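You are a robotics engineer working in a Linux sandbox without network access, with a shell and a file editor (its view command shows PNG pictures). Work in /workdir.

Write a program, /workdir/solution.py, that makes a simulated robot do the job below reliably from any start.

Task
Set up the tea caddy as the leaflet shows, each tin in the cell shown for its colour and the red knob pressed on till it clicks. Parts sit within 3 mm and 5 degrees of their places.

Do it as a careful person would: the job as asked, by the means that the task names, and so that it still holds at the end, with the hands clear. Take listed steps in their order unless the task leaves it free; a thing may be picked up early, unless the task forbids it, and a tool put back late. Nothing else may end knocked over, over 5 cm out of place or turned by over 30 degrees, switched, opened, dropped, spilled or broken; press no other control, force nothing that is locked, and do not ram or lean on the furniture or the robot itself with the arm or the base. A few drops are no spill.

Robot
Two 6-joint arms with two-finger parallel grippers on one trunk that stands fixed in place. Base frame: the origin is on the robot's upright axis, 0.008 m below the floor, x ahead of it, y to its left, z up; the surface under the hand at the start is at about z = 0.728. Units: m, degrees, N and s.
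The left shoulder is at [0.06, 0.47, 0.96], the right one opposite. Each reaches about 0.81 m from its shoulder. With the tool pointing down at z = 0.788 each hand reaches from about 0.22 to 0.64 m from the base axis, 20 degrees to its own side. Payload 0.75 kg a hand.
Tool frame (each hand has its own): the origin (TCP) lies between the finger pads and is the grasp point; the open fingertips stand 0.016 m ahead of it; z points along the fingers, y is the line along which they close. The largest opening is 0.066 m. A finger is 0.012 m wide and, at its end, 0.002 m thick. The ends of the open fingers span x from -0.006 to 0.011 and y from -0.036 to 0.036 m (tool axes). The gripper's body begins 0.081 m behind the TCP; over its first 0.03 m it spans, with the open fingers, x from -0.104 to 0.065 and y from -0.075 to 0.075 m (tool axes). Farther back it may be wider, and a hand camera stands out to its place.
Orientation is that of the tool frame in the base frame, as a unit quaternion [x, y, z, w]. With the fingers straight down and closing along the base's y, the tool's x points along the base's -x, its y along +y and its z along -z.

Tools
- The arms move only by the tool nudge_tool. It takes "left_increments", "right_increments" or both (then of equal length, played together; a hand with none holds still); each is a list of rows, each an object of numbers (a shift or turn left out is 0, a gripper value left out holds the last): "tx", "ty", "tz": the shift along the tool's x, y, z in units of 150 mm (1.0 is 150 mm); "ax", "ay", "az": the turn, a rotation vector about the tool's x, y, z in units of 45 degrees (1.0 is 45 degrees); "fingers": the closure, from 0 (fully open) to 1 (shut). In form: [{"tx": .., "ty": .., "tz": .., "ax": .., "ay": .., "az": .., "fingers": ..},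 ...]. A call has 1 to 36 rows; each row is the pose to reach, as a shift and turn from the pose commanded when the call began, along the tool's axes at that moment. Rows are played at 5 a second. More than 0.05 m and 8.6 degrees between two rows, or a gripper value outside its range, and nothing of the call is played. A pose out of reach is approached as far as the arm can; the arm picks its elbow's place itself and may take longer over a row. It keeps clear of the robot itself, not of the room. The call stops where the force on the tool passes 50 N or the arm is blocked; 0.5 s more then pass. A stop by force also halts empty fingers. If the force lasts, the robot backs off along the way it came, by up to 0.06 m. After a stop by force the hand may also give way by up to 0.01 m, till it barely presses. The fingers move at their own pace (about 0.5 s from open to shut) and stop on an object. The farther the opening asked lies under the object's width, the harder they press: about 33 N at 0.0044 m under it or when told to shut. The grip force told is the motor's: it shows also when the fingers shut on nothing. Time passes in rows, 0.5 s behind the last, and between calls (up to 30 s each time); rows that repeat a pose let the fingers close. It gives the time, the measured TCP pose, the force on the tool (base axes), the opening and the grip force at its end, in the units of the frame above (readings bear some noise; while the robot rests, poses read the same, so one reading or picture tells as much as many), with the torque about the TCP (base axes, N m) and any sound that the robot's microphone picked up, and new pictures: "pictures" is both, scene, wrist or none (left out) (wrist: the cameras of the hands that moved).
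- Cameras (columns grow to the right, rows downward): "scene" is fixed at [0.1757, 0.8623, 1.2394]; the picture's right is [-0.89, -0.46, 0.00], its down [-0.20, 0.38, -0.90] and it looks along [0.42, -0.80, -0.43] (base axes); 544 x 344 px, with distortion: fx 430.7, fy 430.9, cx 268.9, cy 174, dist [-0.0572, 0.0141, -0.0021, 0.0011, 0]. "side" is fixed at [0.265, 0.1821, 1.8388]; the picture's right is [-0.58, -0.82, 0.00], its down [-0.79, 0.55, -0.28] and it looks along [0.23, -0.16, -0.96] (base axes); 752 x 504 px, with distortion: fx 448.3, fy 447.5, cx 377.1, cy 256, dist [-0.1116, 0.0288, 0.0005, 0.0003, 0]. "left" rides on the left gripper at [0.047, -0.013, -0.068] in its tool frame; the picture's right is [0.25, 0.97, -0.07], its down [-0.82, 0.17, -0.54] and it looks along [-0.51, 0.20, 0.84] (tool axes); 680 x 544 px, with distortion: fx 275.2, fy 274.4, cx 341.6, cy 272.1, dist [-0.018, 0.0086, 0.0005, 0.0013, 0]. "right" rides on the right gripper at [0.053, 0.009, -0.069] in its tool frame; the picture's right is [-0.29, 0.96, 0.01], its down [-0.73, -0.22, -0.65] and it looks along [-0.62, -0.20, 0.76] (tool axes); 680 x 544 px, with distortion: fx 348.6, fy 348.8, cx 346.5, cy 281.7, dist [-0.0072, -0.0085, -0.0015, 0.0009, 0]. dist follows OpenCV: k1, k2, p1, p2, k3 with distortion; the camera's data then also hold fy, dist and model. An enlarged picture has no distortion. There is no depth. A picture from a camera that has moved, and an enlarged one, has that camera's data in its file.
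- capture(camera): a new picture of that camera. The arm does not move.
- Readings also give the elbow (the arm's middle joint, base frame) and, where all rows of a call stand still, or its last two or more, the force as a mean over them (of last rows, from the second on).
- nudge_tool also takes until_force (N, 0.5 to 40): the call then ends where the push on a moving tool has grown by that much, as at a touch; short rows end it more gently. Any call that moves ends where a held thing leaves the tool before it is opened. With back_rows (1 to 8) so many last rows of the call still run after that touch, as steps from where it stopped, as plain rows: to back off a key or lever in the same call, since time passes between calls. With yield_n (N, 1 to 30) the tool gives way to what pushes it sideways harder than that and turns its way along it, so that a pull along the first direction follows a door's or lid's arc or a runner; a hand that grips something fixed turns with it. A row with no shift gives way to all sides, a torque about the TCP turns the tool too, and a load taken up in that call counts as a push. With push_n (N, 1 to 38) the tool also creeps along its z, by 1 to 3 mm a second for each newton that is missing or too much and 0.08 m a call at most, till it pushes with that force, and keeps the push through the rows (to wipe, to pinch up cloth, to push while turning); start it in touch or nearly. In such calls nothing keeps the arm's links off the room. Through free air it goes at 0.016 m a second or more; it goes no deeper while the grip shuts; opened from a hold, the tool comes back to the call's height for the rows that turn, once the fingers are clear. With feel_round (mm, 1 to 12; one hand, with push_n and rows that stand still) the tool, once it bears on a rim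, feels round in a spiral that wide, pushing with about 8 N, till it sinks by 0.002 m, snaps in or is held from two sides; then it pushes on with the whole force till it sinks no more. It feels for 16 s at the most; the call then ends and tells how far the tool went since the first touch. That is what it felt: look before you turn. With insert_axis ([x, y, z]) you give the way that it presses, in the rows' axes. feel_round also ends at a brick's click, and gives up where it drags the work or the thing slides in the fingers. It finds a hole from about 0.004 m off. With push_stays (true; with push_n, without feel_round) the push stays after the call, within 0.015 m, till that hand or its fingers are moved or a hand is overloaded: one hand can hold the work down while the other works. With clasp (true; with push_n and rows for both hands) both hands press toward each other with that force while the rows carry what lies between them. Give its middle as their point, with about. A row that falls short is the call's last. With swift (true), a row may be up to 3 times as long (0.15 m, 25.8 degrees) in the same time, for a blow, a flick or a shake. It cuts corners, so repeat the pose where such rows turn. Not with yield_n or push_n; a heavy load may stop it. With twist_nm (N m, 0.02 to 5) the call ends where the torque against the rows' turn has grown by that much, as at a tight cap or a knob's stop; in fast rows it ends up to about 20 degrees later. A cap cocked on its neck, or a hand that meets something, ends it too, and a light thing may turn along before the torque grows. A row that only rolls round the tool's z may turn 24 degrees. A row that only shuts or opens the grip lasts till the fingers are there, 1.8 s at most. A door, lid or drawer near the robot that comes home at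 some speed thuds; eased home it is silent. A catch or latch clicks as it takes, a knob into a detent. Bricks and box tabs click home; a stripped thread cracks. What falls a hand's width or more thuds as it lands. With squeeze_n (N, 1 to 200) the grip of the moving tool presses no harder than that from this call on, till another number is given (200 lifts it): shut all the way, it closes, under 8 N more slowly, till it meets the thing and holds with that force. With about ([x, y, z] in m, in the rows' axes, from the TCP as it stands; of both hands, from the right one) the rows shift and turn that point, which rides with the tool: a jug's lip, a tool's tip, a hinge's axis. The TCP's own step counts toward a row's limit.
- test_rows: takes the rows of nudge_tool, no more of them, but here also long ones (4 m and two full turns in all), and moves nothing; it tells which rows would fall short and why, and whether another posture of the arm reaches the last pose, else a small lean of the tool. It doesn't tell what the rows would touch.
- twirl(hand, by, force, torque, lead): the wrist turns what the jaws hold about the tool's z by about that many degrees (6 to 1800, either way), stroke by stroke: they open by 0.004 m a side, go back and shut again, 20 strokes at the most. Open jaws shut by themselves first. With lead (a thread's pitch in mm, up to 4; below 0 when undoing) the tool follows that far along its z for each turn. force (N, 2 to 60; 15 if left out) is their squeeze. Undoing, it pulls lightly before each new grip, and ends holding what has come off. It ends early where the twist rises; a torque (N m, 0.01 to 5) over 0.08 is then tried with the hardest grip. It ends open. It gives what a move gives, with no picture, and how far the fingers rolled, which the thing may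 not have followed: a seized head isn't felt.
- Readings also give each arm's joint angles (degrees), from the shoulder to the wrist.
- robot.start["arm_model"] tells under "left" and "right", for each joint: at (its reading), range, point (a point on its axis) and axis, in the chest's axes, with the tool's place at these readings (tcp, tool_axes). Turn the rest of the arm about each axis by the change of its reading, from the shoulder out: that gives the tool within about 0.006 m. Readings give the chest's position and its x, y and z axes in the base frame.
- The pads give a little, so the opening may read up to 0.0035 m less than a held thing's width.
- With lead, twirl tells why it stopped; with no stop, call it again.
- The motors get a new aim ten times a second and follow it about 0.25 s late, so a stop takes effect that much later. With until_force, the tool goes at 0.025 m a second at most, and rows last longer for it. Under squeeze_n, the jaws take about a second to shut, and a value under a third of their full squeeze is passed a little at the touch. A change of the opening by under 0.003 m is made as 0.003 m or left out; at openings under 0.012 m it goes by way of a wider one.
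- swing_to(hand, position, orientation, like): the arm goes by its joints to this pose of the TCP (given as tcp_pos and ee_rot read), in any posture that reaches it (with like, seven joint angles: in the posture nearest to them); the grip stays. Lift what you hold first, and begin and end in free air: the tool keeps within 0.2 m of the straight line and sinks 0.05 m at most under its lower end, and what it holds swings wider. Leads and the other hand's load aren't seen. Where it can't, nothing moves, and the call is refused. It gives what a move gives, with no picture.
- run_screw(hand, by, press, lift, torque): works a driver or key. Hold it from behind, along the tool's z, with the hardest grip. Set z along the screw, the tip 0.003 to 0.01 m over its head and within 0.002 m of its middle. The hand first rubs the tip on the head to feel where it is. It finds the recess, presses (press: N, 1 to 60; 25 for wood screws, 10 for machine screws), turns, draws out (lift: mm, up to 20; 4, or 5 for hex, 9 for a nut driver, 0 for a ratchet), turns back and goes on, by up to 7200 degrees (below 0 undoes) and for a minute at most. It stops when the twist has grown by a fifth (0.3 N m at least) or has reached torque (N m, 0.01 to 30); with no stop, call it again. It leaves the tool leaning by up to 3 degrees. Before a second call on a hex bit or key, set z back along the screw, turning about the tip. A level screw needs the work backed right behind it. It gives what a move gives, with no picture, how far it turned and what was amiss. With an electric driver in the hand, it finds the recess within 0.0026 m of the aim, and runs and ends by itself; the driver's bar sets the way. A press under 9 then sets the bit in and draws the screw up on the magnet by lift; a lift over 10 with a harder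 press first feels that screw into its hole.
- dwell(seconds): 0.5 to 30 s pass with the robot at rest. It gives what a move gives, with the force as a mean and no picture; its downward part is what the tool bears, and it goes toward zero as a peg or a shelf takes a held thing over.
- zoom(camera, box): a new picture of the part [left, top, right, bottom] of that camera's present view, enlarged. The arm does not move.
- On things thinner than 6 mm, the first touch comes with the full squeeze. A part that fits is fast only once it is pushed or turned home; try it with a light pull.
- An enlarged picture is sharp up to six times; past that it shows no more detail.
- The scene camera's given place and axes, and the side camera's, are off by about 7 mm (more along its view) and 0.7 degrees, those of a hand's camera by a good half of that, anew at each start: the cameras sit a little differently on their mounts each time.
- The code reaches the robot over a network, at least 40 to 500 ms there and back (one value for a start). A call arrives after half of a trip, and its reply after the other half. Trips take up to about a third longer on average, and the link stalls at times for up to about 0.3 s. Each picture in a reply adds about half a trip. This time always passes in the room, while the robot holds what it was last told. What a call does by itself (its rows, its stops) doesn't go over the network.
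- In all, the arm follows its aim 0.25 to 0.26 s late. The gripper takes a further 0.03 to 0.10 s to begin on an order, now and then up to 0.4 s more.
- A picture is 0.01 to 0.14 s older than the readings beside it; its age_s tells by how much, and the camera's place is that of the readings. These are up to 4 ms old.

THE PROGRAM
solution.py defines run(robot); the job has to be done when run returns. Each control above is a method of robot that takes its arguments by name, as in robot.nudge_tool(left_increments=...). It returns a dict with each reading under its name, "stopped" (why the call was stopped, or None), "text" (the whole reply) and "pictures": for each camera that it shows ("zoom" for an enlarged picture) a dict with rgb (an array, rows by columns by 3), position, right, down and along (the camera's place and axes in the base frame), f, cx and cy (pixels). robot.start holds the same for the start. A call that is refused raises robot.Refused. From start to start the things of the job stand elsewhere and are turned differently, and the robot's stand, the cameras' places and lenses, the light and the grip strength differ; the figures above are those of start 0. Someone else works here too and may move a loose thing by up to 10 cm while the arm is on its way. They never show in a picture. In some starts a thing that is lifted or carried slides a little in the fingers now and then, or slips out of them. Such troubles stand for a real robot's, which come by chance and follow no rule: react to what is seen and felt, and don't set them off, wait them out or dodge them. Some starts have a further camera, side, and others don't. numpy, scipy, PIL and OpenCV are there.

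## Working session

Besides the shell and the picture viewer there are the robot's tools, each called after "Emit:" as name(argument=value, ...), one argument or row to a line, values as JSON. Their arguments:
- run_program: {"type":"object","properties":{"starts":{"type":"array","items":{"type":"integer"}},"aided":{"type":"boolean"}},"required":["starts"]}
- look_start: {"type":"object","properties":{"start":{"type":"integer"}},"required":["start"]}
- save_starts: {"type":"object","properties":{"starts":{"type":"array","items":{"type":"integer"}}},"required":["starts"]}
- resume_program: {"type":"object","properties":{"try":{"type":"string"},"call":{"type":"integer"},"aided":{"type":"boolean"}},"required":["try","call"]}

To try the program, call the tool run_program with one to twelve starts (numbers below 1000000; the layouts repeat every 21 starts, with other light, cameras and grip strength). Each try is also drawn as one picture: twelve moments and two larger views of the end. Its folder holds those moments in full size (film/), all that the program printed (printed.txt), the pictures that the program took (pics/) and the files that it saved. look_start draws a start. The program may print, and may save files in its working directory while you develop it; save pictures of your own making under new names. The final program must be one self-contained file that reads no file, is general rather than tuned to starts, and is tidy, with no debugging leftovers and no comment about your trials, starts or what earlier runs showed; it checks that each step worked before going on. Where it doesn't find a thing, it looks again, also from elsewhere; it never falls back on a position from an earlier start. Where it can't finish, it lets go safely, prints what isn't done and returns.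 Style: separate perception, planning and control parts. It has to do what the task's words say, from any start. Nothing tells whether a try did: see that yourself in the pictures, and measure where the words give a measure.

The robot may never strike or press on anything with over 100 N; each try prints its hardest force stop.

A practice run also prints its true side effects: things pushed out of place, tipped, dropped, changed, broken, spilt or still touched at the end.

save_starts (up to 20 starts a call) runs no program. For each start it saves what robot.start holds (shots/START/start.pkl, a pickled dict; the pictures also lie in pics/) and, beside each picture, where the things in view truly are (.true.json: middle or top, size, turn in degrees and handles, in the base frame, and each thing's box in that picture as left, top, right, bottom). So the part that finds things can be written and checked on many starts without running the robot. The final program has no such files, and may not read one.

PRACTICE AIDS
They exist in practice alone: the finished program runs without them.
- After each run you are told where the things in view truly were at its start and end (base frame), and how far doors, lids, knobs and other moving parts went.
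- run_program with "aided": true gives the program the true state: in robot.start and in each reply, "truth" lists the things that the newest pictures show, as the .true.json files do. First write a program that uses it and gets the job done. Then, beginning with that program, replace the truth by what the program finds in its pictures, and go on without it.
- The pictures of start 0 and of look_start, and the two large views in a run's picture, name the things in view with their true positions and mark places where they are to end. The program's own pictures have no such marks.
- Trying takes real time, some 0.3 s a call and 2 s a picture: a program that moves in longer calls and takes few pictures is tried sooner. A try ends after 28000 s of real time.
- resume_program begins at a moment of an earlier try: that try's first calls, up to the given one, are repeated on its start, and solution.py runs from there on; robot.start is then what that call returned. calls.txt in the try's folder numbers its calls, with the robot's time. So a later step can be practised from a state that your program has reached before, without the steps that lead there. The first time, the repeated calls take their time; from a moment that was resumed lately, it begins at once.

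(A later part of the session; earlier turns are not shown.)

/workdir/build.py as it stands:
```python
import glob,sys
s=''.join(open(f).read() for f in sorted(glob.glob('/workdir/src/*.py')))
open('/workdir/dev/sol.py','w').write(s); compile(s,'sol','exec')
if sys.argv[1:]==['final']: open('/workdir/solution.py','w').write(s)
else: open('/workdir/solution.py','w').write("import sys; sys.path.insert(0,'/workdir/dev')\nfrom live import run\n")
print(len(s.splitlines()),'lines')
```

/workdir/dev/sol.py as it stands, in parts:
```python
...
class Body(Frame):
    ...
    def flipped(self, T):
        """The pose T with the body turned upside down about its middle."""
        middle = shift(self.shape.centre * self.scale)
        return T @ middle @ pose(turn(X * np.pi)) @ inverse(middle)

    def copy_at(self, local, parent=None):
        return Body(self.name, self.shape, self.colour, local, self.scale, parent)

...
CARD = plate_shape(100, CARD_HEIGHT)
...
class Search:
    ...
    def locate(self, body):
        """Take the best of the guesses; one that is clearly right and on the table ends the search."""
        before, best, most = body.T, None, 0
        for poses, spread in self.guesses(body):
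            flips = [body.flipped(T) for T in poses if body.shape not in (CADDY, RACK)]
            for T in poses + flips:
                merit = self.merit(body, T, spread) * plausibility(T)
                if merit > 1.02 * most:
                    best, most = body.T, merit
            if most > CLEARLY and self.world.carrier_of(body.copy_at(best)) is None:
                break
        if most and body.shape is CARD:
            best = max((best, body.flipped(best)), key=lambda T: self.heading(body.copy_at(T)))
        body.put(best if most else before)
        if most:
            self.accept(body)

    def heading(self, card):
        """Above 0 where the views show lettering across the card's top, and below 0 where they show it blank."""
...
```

```bash
cd /workdir && head -c 29000 src/k_job.py
```

```text
# =============================================================================
# The job
# =============================================================================

ATTEMPTS = 10
FAULTS = (Trouble, ValueError, LookupError, cv2.error)   # a degenerate picture or fit counts as trouble too


class Job(Skills):
    def __init__(self, robot):
        super().__init__(robot)
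        self.shots, self.surveyed, self.order, self.bench, self.rack_home = [], False, None, None, None

    # ---- getting to know the scene ----

    def survey(self):
        """Look over the table with both hands; each further survey adds pictures from other places."""
        world, again = self.world, len(self.shots) // (2 * len(SURVEY))
        aside = 0.05 * bool(again) * turn(Z * 2.1 * again) @ X
        for arm in self.arms:
            self.rig.reset_aim(arm)
        for arm in sorted(self.arms, key=lambda a: -a.tool.p[2]):
            self.retire(arm)
        for arm in self.arms:
            for eye, target, roll, width in SURVEY:
                self.look_from(arm, eye + aside / 2, target + 2 * aside[:2], roll, width * MM)
                self.shots.append(self.eyes.shot(arm))
            self.retire(arm)
        shots = self.shots[-4 * len(SURVEY):]
        if world.caddy.lost:
            for arm in self.arms:
                calibrate_mount(arm.chain, [shot for shot in shots if shot.limb.chain is arm.chain])
            calibrate_arms([arm.chain for arm in self.arms], shots, world)
        for arm in self.arms:
            arm.place()
        readings = [order for order in (read_leaflet(shot.view, world) for shot in shots) if order]
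        self.order = max(readings, key=readings.count, default=self.order)
        find_lost(Search([shot.view for shot in shots], world), world)
        if world.missing or not self.order:
            raise Trouble(f"the {world.missing[0].name if world.missing else 'leaflet'} isn't found")
        self.shots, self.surveyed = [], True

    # ---- keeping the caddy within reach ----

    def clear_bench(self):
        """Stand aside the tins and the knob where they would be too close to the caddy, and lay the rod aside."""
        ghost, rod, parked = self.world.caddy.copy_at(self.bench), self.world.rod, []
        if rod.parent is None and ghost.distance(rod.outside(ROD.skin)).min() < 6 * MM:
            self.pick(plan_slide(self.planner, self.arms, rod, shift(45 * MM * Z) @ rod.T))
            self.lay_down(self.holder_of(rod), [ghost])
        for _ in range(8):
            near = [b for b in self.world.small if b not in parked and ghost.distance(b.outside(b.shape.skin)).min() < 35 * MM]
            if not near:
                return
            arm = self.hand_for(near[0])
            if arm.held:
                self.lay_down(arm, [ghost])
            move = plan_access(self.planner, arm, near[0], [arm], [ghost])
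            self.park(move)
            parked.append(move.part)
        raise Trouble("there is no room for the caddy")

    def users_of(self, part):
        """The hands that have to reach a parked part."""
        return list({self.hand_for(part), self.left}) if part is self.world.knob else [self.hand_for(part)]

    def bring_caddy(self):
        """Both hands have to reach all of the caddy from above; bring it near, and back if it gets moved."""
        def on_bench():
            return self.bench is not None and np.all(np.abs(difference(self.bench, caddy.T)) < spreads((20, 20, 6), (3, 3, 9)))

        caddy = self.world.caddy
        for _ in range(4):
            if not on_bench():
                self.bench = work_place(self.planner, caddy)
            if on_bench():
                return
            self.clear_bench()
            free = [arm for arm in self.arms if not arm.held]
            plans = (plan_carry(self.planner, caddy, self.bench, room * MM) for room in (36, 25, 14) if len(free) == 2)
            plan = next(filter(None, plans), None)
            if plan:
                self.carry(caddy, *plan)
            elif len(free) == 2:
                self.slide(plan_drawing_near(self.planner, caddy))
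            else:
                self.stand_back(self.rig.other(free[0]))
                self.slide(plan_slide(self.planner, free, caddy, self.bench))

    # ---- dividers, card and tins ----

    def align(self, arm, focus, optional=()):
        """Measure where the held part and the caddy are, with both cameras."""
        self.check_hold(arm)
        views = self.eyes.views(arm) + self.eyes.views(self.rig.other(arm), focus)
        self.track_held(arm, views, {self.world.caddy: PUSHED}, optional)

    def post_watcher(self, move, focus):
        """Put the other hand's camera on the focus points, out of the way of the move and across its own camera's view."""
        hand = self.planner.ghost(move.arm, move.poses[-1] @ move.grip, move.target.width)
        if not self.watch(self.rig.other(move.arm), focus, crowd=move.arm.bodies + hand.bodies, ignore=[move.part],
                          along=hand.tool.T[:3, 1]):
            raise Trouble(f"no place from which to watch the {move.part.name}")

    def leave_seated(self, move, seat, spread):
        """Let go, back off and return how far the part sits from its seat, in the seat's axes."""
        arm, part, caddy = move.arm, move.part, self.world.caddy
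        self.check_hold(arm)
        self.let_go(arm, move.target.width, caddy)
        part.local = seat
        self.move_by(arm, 45 * MM * Z)
        views = self.eyes.views(arm) + self.eyes.views(self.rig.other(arm), part.outside(part.shape.vertices))
        self.eyes.track(views, {caddy: PUSHED, part: spread}, least=0.3)
        return difference(seat, part.local)

    def insert(self, arm, seat, depth, foot, focus):
        """Guide the held plate's foot into grooves whose mouths lie `depth` above its seat."""
        plate, caddy, rig = arm.held, self.world.caddy, self.rig

        def goal(rise):
            return caddy.T @ shift(rise * Z) @ seat @ inverse(plate.local)

        self.align(arm, focus)
        for slack in np.linspace(3, 5, 4) * MM:
            rig.settle(arm, goal(depth + 7 * MM), 2.5 * MM, apply(plate.local, foot))
            self.align(arm, focus)
            rig.settle(arm, goal(depth + 2.5 * MM), 1.1 * MM, apply(plate.local, foot))
            if rig.feed(arm, goal(-0.5 * MM), -Z, plate.local[:3, 3]) < slack:
                rig.relax(arm)
                self.align(arm, focus, [plate])
                if rig.feed(arm, goal(slack - MM), -Z, plate.local[:3, 3]) < slack:
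                    return
        raise Trouble(f"the {plate.name} doesn't go in")

    def plan_plate(self, plate, target):
        """A move for a divider or the card; if need be, the rack is drawn near or the plate changes hands."""
        if self.holder_of(plate) and self.planner.variety > 1:
            self.pass_on(plate, target)
        arm, rack = self.hand_for(plate), self.world.rack
        move = plan_move(self.planner, arm, plate, target, 10)
        if move is None and plate.parent is rack and plate.upright:
            self.rack_home = rack.T if self.rack_home is None else self.rack_home
            self.slide(plan_slide(self.planner, [arm], rack, nearer_rack(self.planner, arm, rack, plate, target)))
        for _ in range(4):
            move = move or plan_move(self.planner, self.hand_for(plate), plate, target)
            if move:
                return move
            self.pass_on(plate, target)
        raise Trouble(f"no grip for the {plate.name}")

    def pass_on(self, plate, target):
        """The other hand takes a fallen or badly held plate: so that it can slot it in, or else by its bottom edge."""
        giver = self.hand_for(plate)
        if not giver.held:
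            self.pick(plan_lift(self.planner, giver, plate))
        exchange = partial(plan_exchange, self.planner, giver, self.rig.other(giver))
        move = exchange(grips_on(plate), target) or exchange(bottom_grips(plate))
        if move is None:
            raise Trouble(f"the hands can't pass the {plate.name}")
        self.travel(giver, move.poses[0] @ inverse(plate.local))
        self.check_hold(giver)
        self.track_held(giver, self.eyes.views(giver), {})
        self.take_over(move.arm, move.grip, move.source)

    def slot_in(self, plate, seat):
        """Lower a divider or the card into its grooves."""
        caddy = self.world.caddy
        foot = np.outer((-1, 0, 1), X) * plate.shape.vertices[:, 0].max() * plate.scale

        def seated():
            return plate.parent is caddy and plate.upright and any(
                np.abs(apply(plate.local, foot) - apply(T, foot)).max() < 2.8 * MM for T in spun(seat, 2))

        if seated():
            return
        depth = RIM * MM * caddy.scale - seat[2, 3]
        hover = ((POST_TOP if plate.shape is LONG else RIM) * caddy.scale + 12) * MM
        move = self.plan_plate(plate, Station(twins(plate, caddy.T @ seat), hover * Z, thickness_of(plate) + 8 * MM))
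        seat = inverse(caddy.T) @ move.poses[-1]
        focus = apply(move.poses[-1], np.vstack([foot + (depth + rise * MM) * Z for rise in (3, 25)]))
        self.fetch(move)
        self.post_watcher(move, focus)
        self.insert(move.arm, seat, depth, foot, focus)
        if apply(twist(self.leave_seated(move, seat, SEATED)), foot)[:, 2].max() > 2.5 * MM:
            raise Trouble(f"the {plate.name} isn't down")

    def return_rack(self):
        rack = self.world.rack
        if self.rack_home is not None and norm(rack.p - self.rack_home[:3, 3]) > 25 * MM:
            self.slide(plan_slide(self.planner, [self.left], rack, self.rack_home))

    def plan_small(self, arm, part, target):
        """A move for a tin or the knob; things are first stood elsewhere if that gives a better grip."""
        for bound in (20,) * 4 if part.parent else (4, 8, 12, 20, 20):
            move = plan_move(self.planner, arm, part, target, bound)
            if move:
                return move
            giver = self.hand_for(part)
            self.park(giver is not arm and plan_handover(self.planner, giver, arm, part, target)
                      or plan_access(self.planner, giver, part, self.users_of(part)))
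        raise Trouble(f"no grip for the {part.name}")

    def off_middle(self, tin, cell):
        return norm(tin.local[:3, 3] - cell[:3, 3]) if tin.parent is self.world.caddy and tin.upright else np.inf

    def stand_in(self, tin, cell):
        """Stand a tin in its cell, and take it up again while it stands too far from the middle."""
        for within in (1.3, 1.5, 1.7, 1.9, 2.2):
            if self.off_middle(tin, cell) > within * MM:
                self.lower_tin(tin, cell)
        if self.off_middle(tin, cell) > 2.6 * MM:
            raise Trouble(f"the {tin.name} stands off the middle of its cell")

    def lower_tin(self, tin, cell):
        arm, caddy, rig = self.hand_for(tin), self.world.caddy, self.rig
        inside = self.off_middle(tin, cell) < 15 * MM
        target = Station(spun(caddy.T @ cell), (TIN_HEIGHT * tin.scale + 20) * MM * Z, thickness_of(tin) + 8 * MM)
        move = self.plan_small(arm, tin, target)
        seat = inverse(caddy.T) @ move.poses[-1]
        focus = apply(move.poses[-1], corners((-18, -18, 55), (18, 18, TIN_HEIGHT)) * MM * tin.scale)

        def goal(rise):
            return shift(rise * Z) @ caddy.T @ seat @ inverse(tin.local)

        (self.pick if inside else self.fetch)(move)
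        self.post_watcher(move, focus)
        if not inside:
            self.align(arm, focus)
            for rise in (target.way_out[2] - 5 * MM, RIM * MM):
                rig.settle(arm, goal(rise), 2.5 * MM, tin.local[:3, 3])
        rig.settle(arm, goal(7 * MM), 2.5 * MM, tin.local[:3, 3])
        self.align(arm, focus, [tin])
        for within in np.geomspace(0.8, 2, 9) * MM:
            rig.follow({arm: arm.line(goal(2 * MM))})
            if norm(difference(shift(2 * MM * Z) @ caddy.T @ seat, tin.T)[:3] * (1, 1, 0.5)) < within:
                break
        self.leave_seated(move, seat, IN_CELL)

    def check_tins(self, limits):
        """Measure all the tins, since later work may have shifted one; each round has its limit (mm)."""
        caddy, tins = self.world.caddy, [self.world.tins[colour] for colour in self.order]
        cells = dict(zip(tins, self.world.seats(TIN)))
        for tin in sorted(tins, key=lambda tin: not self.holder_of(tin)):
            if self.off_middle(tin, cells[tin]) > 15 * MM:
                self.stand_in(tin, cells[tin])
        for limit in limits:
            lids = np.array([tin.at(0, 0, TIN_HEIGHT + 2) for tin in tins])
            for arm in self.arms:
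                self.watch(arm, lids, 0.26, 50, self.rig.other(arm).bodies)
            self.eyes.track(self.eyes.views(self.left, lids) + self.eyes.views(self.right, lids),
                            {caddy: PUSHED, **dict.fromkeys(tins, 0.5 * IN_CELL)}, tins)
            shifted = [tin for tin in tins if self.off_middle(tin, cells[tin]) > limit * MM]
            for tin in shifted:
                self.stand_in(tin, cells[tin])
            if not shifted:
                return

    # ---- the handle ----

    def lead_through(self, move, face):
        """Lead the rod through the post whose near face lies at this x of the caddy.

        The caddy slides away when the rod catches, so each stretch is checked by eye.
        """
        arm, rod, caddy, rig = move.arm, move.part, self.world.caddy, self.rig
        seat, tip = inverse(caddy.T) @ move.poses[-1], ROD_LENGTH * MM * rod.scale * Z
        depth, shoulder = face * MM * caddy.scale - apply(seat, tip)[0], (ROD_STUB + 3) * MM * rod.scale
        focus = caddy.outside(corners((face + 3, -10, HOLE - 10), (face + 40, 10, HOLE + 10)) * MM)

        def to_go():
            return (inverse(caddy.T) @ rod.T - seat)[0, 3]

        def goal(back):
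            aside = min(catches // 2, 1.5) * MM * turn(X * 2.4 * catches) @ Z * (back > depth - shoulder - 10 * MM)
            return caddy.T @ shift(back * X + aside) @ seat @ inverse(rod.local)

        self.post_watcher(move, focus)
        self.align(arm, focus)
        for catches in range(8):
            if to_go() > depth:
                rig.settle(arm, goal(depth + 7 * MM), 2.5 * MM, apply(rod.local, tip))
                self.align(arm, focus)
            rig.settle(arm, goal(min(to_go() + 5 * MM, depth + 2.5 * MM)), 1.1 * MM, apply(rod.local, tip))
            aimed = to_go()
            while to_go() < aimed + 3.5 * MM:
                if to_go() < 3 * MM:
                    return
                aimed = depth - shoulder - 5 * MM if to_go() > depth - shoulder else to_go() - 60 * MM
                aimed = aimed if aimed > 6 * MM else -0.5 * MM
                rig.feed(arm, goal(aimed), -caddy.T[:3, 0], apply(rod.local, tip))
                rig.relax(arm)
                self.align(arm, focus, [rod])
        raise Trouble("the rod doesn't go in")

    def plan_rod(self):
        """The two hands' moves with the rod; a fallen one is first drawn clear, and a badly held one laid down."""
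        rod = self.world.rod
        for _ in range(4):
            moves = plan_threading(self.planner, self.world.caddy, rod)
            if moves:
                return moves
            if self.right.held:
                self.lay_down(self.right)
            elif self.world.rod_to_go is None:
                self.slide(plan_drawing_clear(self.planner, rod))
        raise Trouble("no grip for the rod")

    def thread_rod(self):
        """The right hand leads the rod through its post; the left takes it over and leads it through the other."""
        world, caddy, rod, left, right = self.world, self.world.caddy, self.world.rod, self.left, self.right
        if rod.parent is caddy and world.rod_to_go is not None and world.rod_to_go < 5:
            return
        if not left.held:
            first, second = self.plan_rod()
            if first:
                (self.fetch if world.rod_to_go is None else self.pick)(first)
                right.exit = unit(first.target.way_out), (first.poses[-1] @ first.grip)[:3, 3] + first.target.way_out
                self.lead_through(first, LENGTH + POST)
            rod.local = rod.local @ pose(turn(Z * yaw_of(inverse(rod.T) @ second.poses[-1])))
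            above = Station([rod.T], -45 * MM * (rod.T @ second.grip)[:3, 2], second.target.width)
            if right.held:
                self.take_over(left, second.grip, above)
            else:
                self.reach_for(left, rod, second.grip, above, LYING_ROUND)
                self.take(left, rod, second.grip)
                left.exit = None
        move = plan_rod_home(self.planner, caddy, rod)
        seat = inverse(caddy.T) @ move.poses[-1]
        self.lead_through(move, -LENGTH)
        self.leave_seated(move, seat, THREADED)

    def touch(self, arm, part, z, facing):
        """Bring the fingertips close to the end face of the rod or the knob."""
        move, rod = plan_touch(self.planner, arm, part, z, facing), self.world.rod
        grip = inverse(part.T) @ move.poses[0] @ move.grip
        self.hover(arm, part.T @ grip, move.source.way_out, OPENING)
        self.eyes.track(self.eyes.views(arm), {self.world.caddy: PUSHED, rod: THREADED}, [rod])
        self.rig.grip({arm: move.source.width})
        self.rig.settle(arm, shift(0.1 * move.source.way_out) @ part.T @ grip, 1.5 * MM)
        return grip

    def slip_on(self, on_stub):
        """Feel lightly for the stub with the knob's bore; on_stub gives the tool's pose at a distance from home."""
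        left, knob, rod, axis = self.left, self.world.knob, self.world.rod, self.world.rod.T[:3, 2]
        for misses in range(7):
            self.check_hold(left)
            self.track_held(left, self.eyes.views(left), {self.world.caddy: PUSHED, rod: THREADED}, [rod, knob], 0.3)
            aside = shift(min(misses // 2, 2) * MM * turn(axis * 2.4 * misses) @ Z)
            self.rig.settle(left, aside @ on_stub(15 * MM), 0.9 * MM, knob.local[:3, 3])
            if self.rig.feed(left, aside @ on_stub(4 * MM), -axis, knob.local[:3, 3], force=2.0, stride=4 * MM) < 3 * MM:
                return
            self.move_by(left, 14 * MM * axis)
        raise Trouble("the knob doesn't go onto the rod")

    def squeeze_handle(self, goals):
        """Press knob and rod together ever harder, until the knob clicks."""
        rig, axis = self.rig, self.world.rod.T[:3, 2]
        joints = {arm: arm.line(goal)[-1] for arm, goal in goals.items()}
        try:
            for force in (0, 2, *range(4, 29, 3)):
                rig.ease({arm: arm.pressing_aim(-force * arm.chain.side * axis, q=q) for arm, q in joints.items()})
                if rig.clicks or rig.reply["left_force"] @ axis > 33:
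                    break
        finally:
            rig.relax(*self.arms)

    def fit_knob(self):
        """The left hand presses the knob on while the right one backs the rod's head."""
        rig, left, right = self.rig, self.left, self.right
        caddy, knob, rod = self.world.caddy, self.world.knob, self.world.rod
        seat = shift((ROD_LENGTH - ROD_STUB) * MM * rod.scale * Z)

        def home():
            """The rod's pose when its head lies against the post."""
            return rod.T @ shift(difference(rod.local, rod_seat(caddy))[2] * Z)

        def on_stub(back):
            return home() @ shift(back * Z) @ seat @ inverse(knob.local)

        if knob.parent is not rod:
            target = Station(spun(home() @ seat), 50 * MM * rod.T[:3, 2], thickness_of(knob) + 16 * MM, crowd=pressing_room())
            move = self.plan_small(left, knob, target)
            seat = inverse(home()) @ move.poses[-1]
            focus = apply(move.poses[-1], corners((-14, -14, 2), (14, 14, 50)) * MM)
            self.fetch(move)
            self.post_watcher(move, focus)
            self.align(left, focus)
            rig.settle(left, on_stub(32 * MM), 2 * MM, knob.local[:3, 3])
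            self.align(left, focus)
            backing = self.touch(right, rod, 0, -1)
            rig.feed(right, home() @ shift(-MM * Z) @ backing, rod.T[:3, 2], force=1.5)
            rig.clicks = 0
            self.slip_on(on_stub)
            self.squeeze_handle({left: on_stub(3 * MM), right: home() @ backing})
            self.let_go(left, target.width, rod)
            knob.local = seat
        elif not rig.clicks:
            backing, pressing = self.touch(right, rod, 0, -1), self.touch(left, knob, KNOB_HEIGHT, 1)
            self.squeeze_handle({left: home() @ knob.local @ pressing, right: home() @ backing})
        for arm in self.arms:
            self.withdraw(arm)
        if not rig.clicks:
            self.eyes.track(self.eyes.views(left), {caddy: PUSHED, knob: THREADED})
            raise Trouble("the knob hasn't clicked")

    def clear_hands(self):
        for arm in self.arms:
            self.retire(arm)

    # ---- the order of the work, and what to do about trouble ----

    def steps(self):
        """The steps in the leaflet's order: a description, the action and the part that it needs."""
        world = self.world
        shorts = sorted(world.shorts, key=lambda plate: norm(plate.p - self.left.chain.shoulder))
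        plates = zip([*shorts, world.long, world.card], [*world.seats(SHORT), *world.seats(LONG), *world.seats(CARD)])
        tins = zip([world.tins[colour] for colour in self.order], world.seats(TIN))
        return [*((f"slot in the {plate.name}", partial(self.slot_in, plate, seat), plate) for plate, seat in plates),
                ("put the rack back", self.return_rack, None),
                *((f"stand the {tin.name} in its cell", partial(self.stand_in, tin, seat), tin) for tin, seat in tins),
                ("centre the tins", partial(self.check_tins, (1.8, 2.1, 2.4)), None),
                ("thread the rod", self.thread_rod, world.rod), ("press on the knob", self.fit_knob, world.knob),
                ("check the tins", partial(self.check_tins, (2.9,)), None), ("take the hands away", self.clear_hands, None)]

    def prepare(self, part):
        """Before work on a part, the hands hold nothing else, nor by a grip that keeps failing, and the caddy is near."""
        for arm in self.arms:
            failing = self.planner.variety and part.shape in (TIN, KNOB)
            if arm.held and (arm.held is not part or failing or (part is self.world.knob and arm is self.right)):
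                if arm.held.shape in (TIN, KNOB):
                    self.park(plan_access(self.planner, arm, arm.held, self.users_of(arm.held)))
                else:
                    self.lay_down(arm)
        if self.world.knob.parent is not self.world.rod and (part is self.world.knob or self.world.rod_to_go is None):
            self.bring_caddy()

    def recover(self, trouble, part):
        """Back out of the work and find out how things stand now."""
        if isinstance(trouble, Stopped):
            self.part_hands()
        for arm in sorted(self.arms, key=lambda arm: bool(arm.held)):
            if arm.held:
                with contextlib.suppress(Unseen):
                    self.check_hold(arm)
            self.withdraw(arm)
        if not self.surveyed:
            return
        for arm in self.arms if self.planner.variety else ():
            self.stand_back(arm)
        body = next(iter(self.world.missing), trouble.body if isinstance(trouble, Unseen) else part)
        if body and not self.holder_of(body):
            self.review(body, isinstance(trouble, Unseen))

    def attempt(self, action, part=None):
        troubles = []
        while len(troubles) < ATTEMPTS:
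            repeats = sum(str(trouble) == str(troubles[-1]) for trouble in troubles[:-1])
            self.planner.variety = min(repeats, 3)
            try:
                if troubles:
                    self.recover(troubles[-1], part)
                if part:
                    self.prepare(part)
                return action()
            except FAULTS as trouble:
                troubles.append(trouble)
                print(f"Trouble: {trouble}.")
        raise troubles[-1]

    def lay_down(self, arm, avoid=()):
        """Lower what the hand holds onto a free part of the table, and let go; a rod in a post is left there."""
        width = min(arm.width + 20 * MM, OPENING)
        self.withdraw(arm)
        goal = None if self.threading(arm) else plan_laying(self.planner, arm, avoid)
        if goal is not None:
            self.hover(arm, goal, 45 * MM * Z)
            self.rig.feed(arm, goal, -Z, force=2.0)
        self.let_go(arm, width)

    def give_up(self):
        for arm in self.arms:
            with contextlib.suppress(*FAULTS):
                if arm.held:
                    self.lay_down(arm)
                self.retire(arm)

    def work(self):
        steps = [("find the parts and set up the caddy", self.survey, None)]
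        try:
            self.attempt(self.survey)
            steps = self.steps()
            while steps:
                self.attempt(*steps[0][1:])
                steps.pop(0)
            print("The caddy is set up, and the knob has clicked.")
        except FAULTS as trouble:
            self.give_up()
            print(f"Stopped because {trouble}. Not done: {', '.join(name for name, _, _ in steps)}.")


def run(robot):
    Job(robot).work()
```

```bash
cd /workdir && PYTHONPATH=. python3 - <<'E'
from dev.ed import *
sub('f_finding','''        if most and body.shape is CARD:
            best = max((best, body.flipped(best)), key=lambda T: self.heading(body.copy_at(T)))
''','''        if most and body.shape is CARD:
            best = max((best, body.flipped(best)), key=lambda T: self.heading(body.copy_at(T)) + 2 * (T is best))
''')
E
cat dev/live.py
```

```text
from hooks import *
for n in ['survey','carry','slot_in','stand_in','park','slide','watch','thread_rod','fit_knob','touch','take','let_go','review','recover','check_tins','slip_on','lay_down','squeeze_handle','give_up']: announce(n)
def where(e): return '<'.join(f.name for f in traceback.extract_tb(e.__traceback__)[::-1] if 'sol.py' in f.filename and f.name!='attempt')
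_ca=sol.calibrate_arms
def ca(chains,shots,w): pickle.dump((shots,),open('shots.pkl','wb')); return _ca(chains,shots,w)
sol.calibrate_arms=ca
def pr(s):
    e=sys.exc_info()[1]; s=re.sub(r'stopped in row.*left the tool.*','DROP',s); s=f'{G.n} {s[:90]} '+(where(e)[:32] if e and s[0]=='T' else ''); log('PRINT',s); print(s.replace("isn't where it was expected","unseen").replace('Trouble: the','').replace('Trouble: ',''),end='| ')
sol.print=pr
def a_gone(eyes,r,c,views,bodies,update=False):
    if r or update: log('  gone',[b.name for b in r],'of',len(bodies))
    if r and G.pics and views: pickle.dump((views,bodies,eyes.world),open(f'gone_{G.n:04d}.pkl','wb')); mont([draw(x,bodies=eyes.world.known) for x in views],min(len(views),3),f'gone_{G.n:04d}.jpg')
wrapm(Eyes,'gone',a_gone)
wrapm(Search,'accept',lambda s,r,c,b:log('  found',b.name,v(b.p/MM),v(rotvec(b.T[:3,:3])/DEG)))
wrapm(Job,'leave_seated',lambda j,r,c,m,*a:log('SEATED',m.part.name,v(r/U)))
import os,json,re
CFG=json.load(open('/workdir/dev/plan.json')).get((re.findall(r'start(\d+)',os.getcwd()) or [''])[-1],{})
_follow=Rig.follow
def follow(rig,paths,widths=None):
    st=[f.name for f in traceback.extract_stack()]
    for arm,path in paths.items():
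        for d in CFG.get('drop',[]):
            if arm.held and d[0] in arm.held.name and d[1] in st:
                CFG['drop'].remove(d); _follow(rig,{arm:path[:max(1,int(len(path)*d[2]))]}); log('TESTDROP',d,v(arm.held.middle/MM))
                rig.grip({arm:min(arm.width+.012,.066)}); rig.grip({arm:0}); raise Stopped('TEST')
    for d in CFG.get('drop',[]):
        if d[0]=='caddy' and st[-2]=='carry':
            d[3]-=1
            if d[3]<0:
                CFG['drop'].remove(d); _follow(rig,{a:p[:max(1,int(len(p)*d[2]))] for a,p in paths.items()}); arm=getattr(rig,d[1]); log('TESTDROP',d)
                rig.grip({arm:.03}); rig.grip({arm:0}); raise Stopped('TEST')
    _follow(rig,paths,widths)
Rig.follow=follow
def a_locate(s,r,c,b):
    if G.pics and G.n>40: pickle.dump((s.views,b,s.world,c),open(f'loc_{G.n:04d}.pkl','wb')); mont([draw(x,bodies=[b],scene=s.world.known) for x in s.views],3,f'loc_{G.n:04d}.jpg')
wrapm(Search,'locate',a_locate,lambda s,b:b.T)
def run(robot):
    P,job,step=begin(robot); mock=type(robot).__name__=='Mock'
    try:
        if step==0: job.attempt(job.survey)
        if step<=1: job.plan=[(n,getattr(a,'func',a).__name__,getattr(a,'args',()),p) for n,a,p in job.steps()]
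        for k in range(max(step,1),len(job.plan)+1):
            if k not in CFG.get('steps',[k]): continue
            if not mock and k>step: job.rig._call(P.dwell,seconds=.5); checkpoint(job,k)
            n,a,args,p=job.plan[k-1]; job.attempt(partial(getattr(job,a),*args),p)
        print('DONE',G.n,end=' ')
    except Trouble as e: print('GAVE UP',end=' '); job.give_up()
    except Exception as e: log(traceback.format_exc()); print('CRASH',traceback.format_exc()[-400:])
    if not mock: pickle.dump(job.world,open('world.pkl','wb'))
    if G.truth and not mock:
        try: judge(robot,job.world)
        except Exception as e: print('nojudge',repr(e)[:60])
def judge(robot,w):
    tr={}
    for c in robot.start['pictures']:
        for t in robot.capture(camera=c).get('truth',[]): tr[t['name']+str(t['centre'])]=t
    nm=lambda n:{'tea caddy':'caddy','tea menu card':'card','caddy handle':'rod','handle knob':'knob'}.get(n,NAMES.get(n.split()[0],'')+' tin' if 'tin' in n else n)
    B=[b for b in w.group(w.caddy) if any(nm(t['name'])==b.name for t in tr.values())]
    Q=np.array([min((np.array(t['centre']) for t in tr.values() if nm(t['name'])==b.name),key=lambda c:norm(c-b.middle)) for b in B])
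    P=apply(inverse(w.caddy.T),[b.middle for b in B]); p,q=P-P.mean(0),Q-Q.mean(0)
    a=np.arctan2(np.cross(q,p)[:,2].sum(),(q*p)[:,:2].sum()); L=q@turn(Z*a).T; ref=[k for k,b in enumerate(B) if b.shape in(CADDY,SHORT,LONG)]
    W=np.array([min((apply(T,b.shape.centre*b.scale) for T in w.seats(b.shape)),key=lambda c:norm(c-m),default=m) for b,m in zip(B,P)])
    L+=(W-L)[ref].mean(0); T=[k for k,b in enumerate(B) if b.shape is TIN]
    for k,b in enumerate(B): log('JUDGE',b.name,'true',v((L-W)[k]/MM),'belief',v((P-W)[k]/MM))
    e=np.linalg.norm((L-W)[:,:2],axis=1)/MM; print(f'JUDGE n={len(B)} worst {B[e.argmax()].name} {e.max():.1f}',end=' ')
    if T: print('tinbelief %.1f'%np.linalg.norm((L-P)[T,:2]/MM,axis=1).max())
```

```bash
cd /workdir && cat > dev/plan.json <<'E'
{"253": {"drop": [["card","withdraw",0.95]], "steps":[5,6]},
 "254": {"drop": [["card","travel",0.15]], "steps":[5,6]},
 "256": {"drop": [["card","withdraw",0.7]], "steps":[5,6]},
 "258": {"drop": [["card","travel",0.3]], "steps":[5,6]}}
E
python3 build.py
```

```text
2909 lines
```

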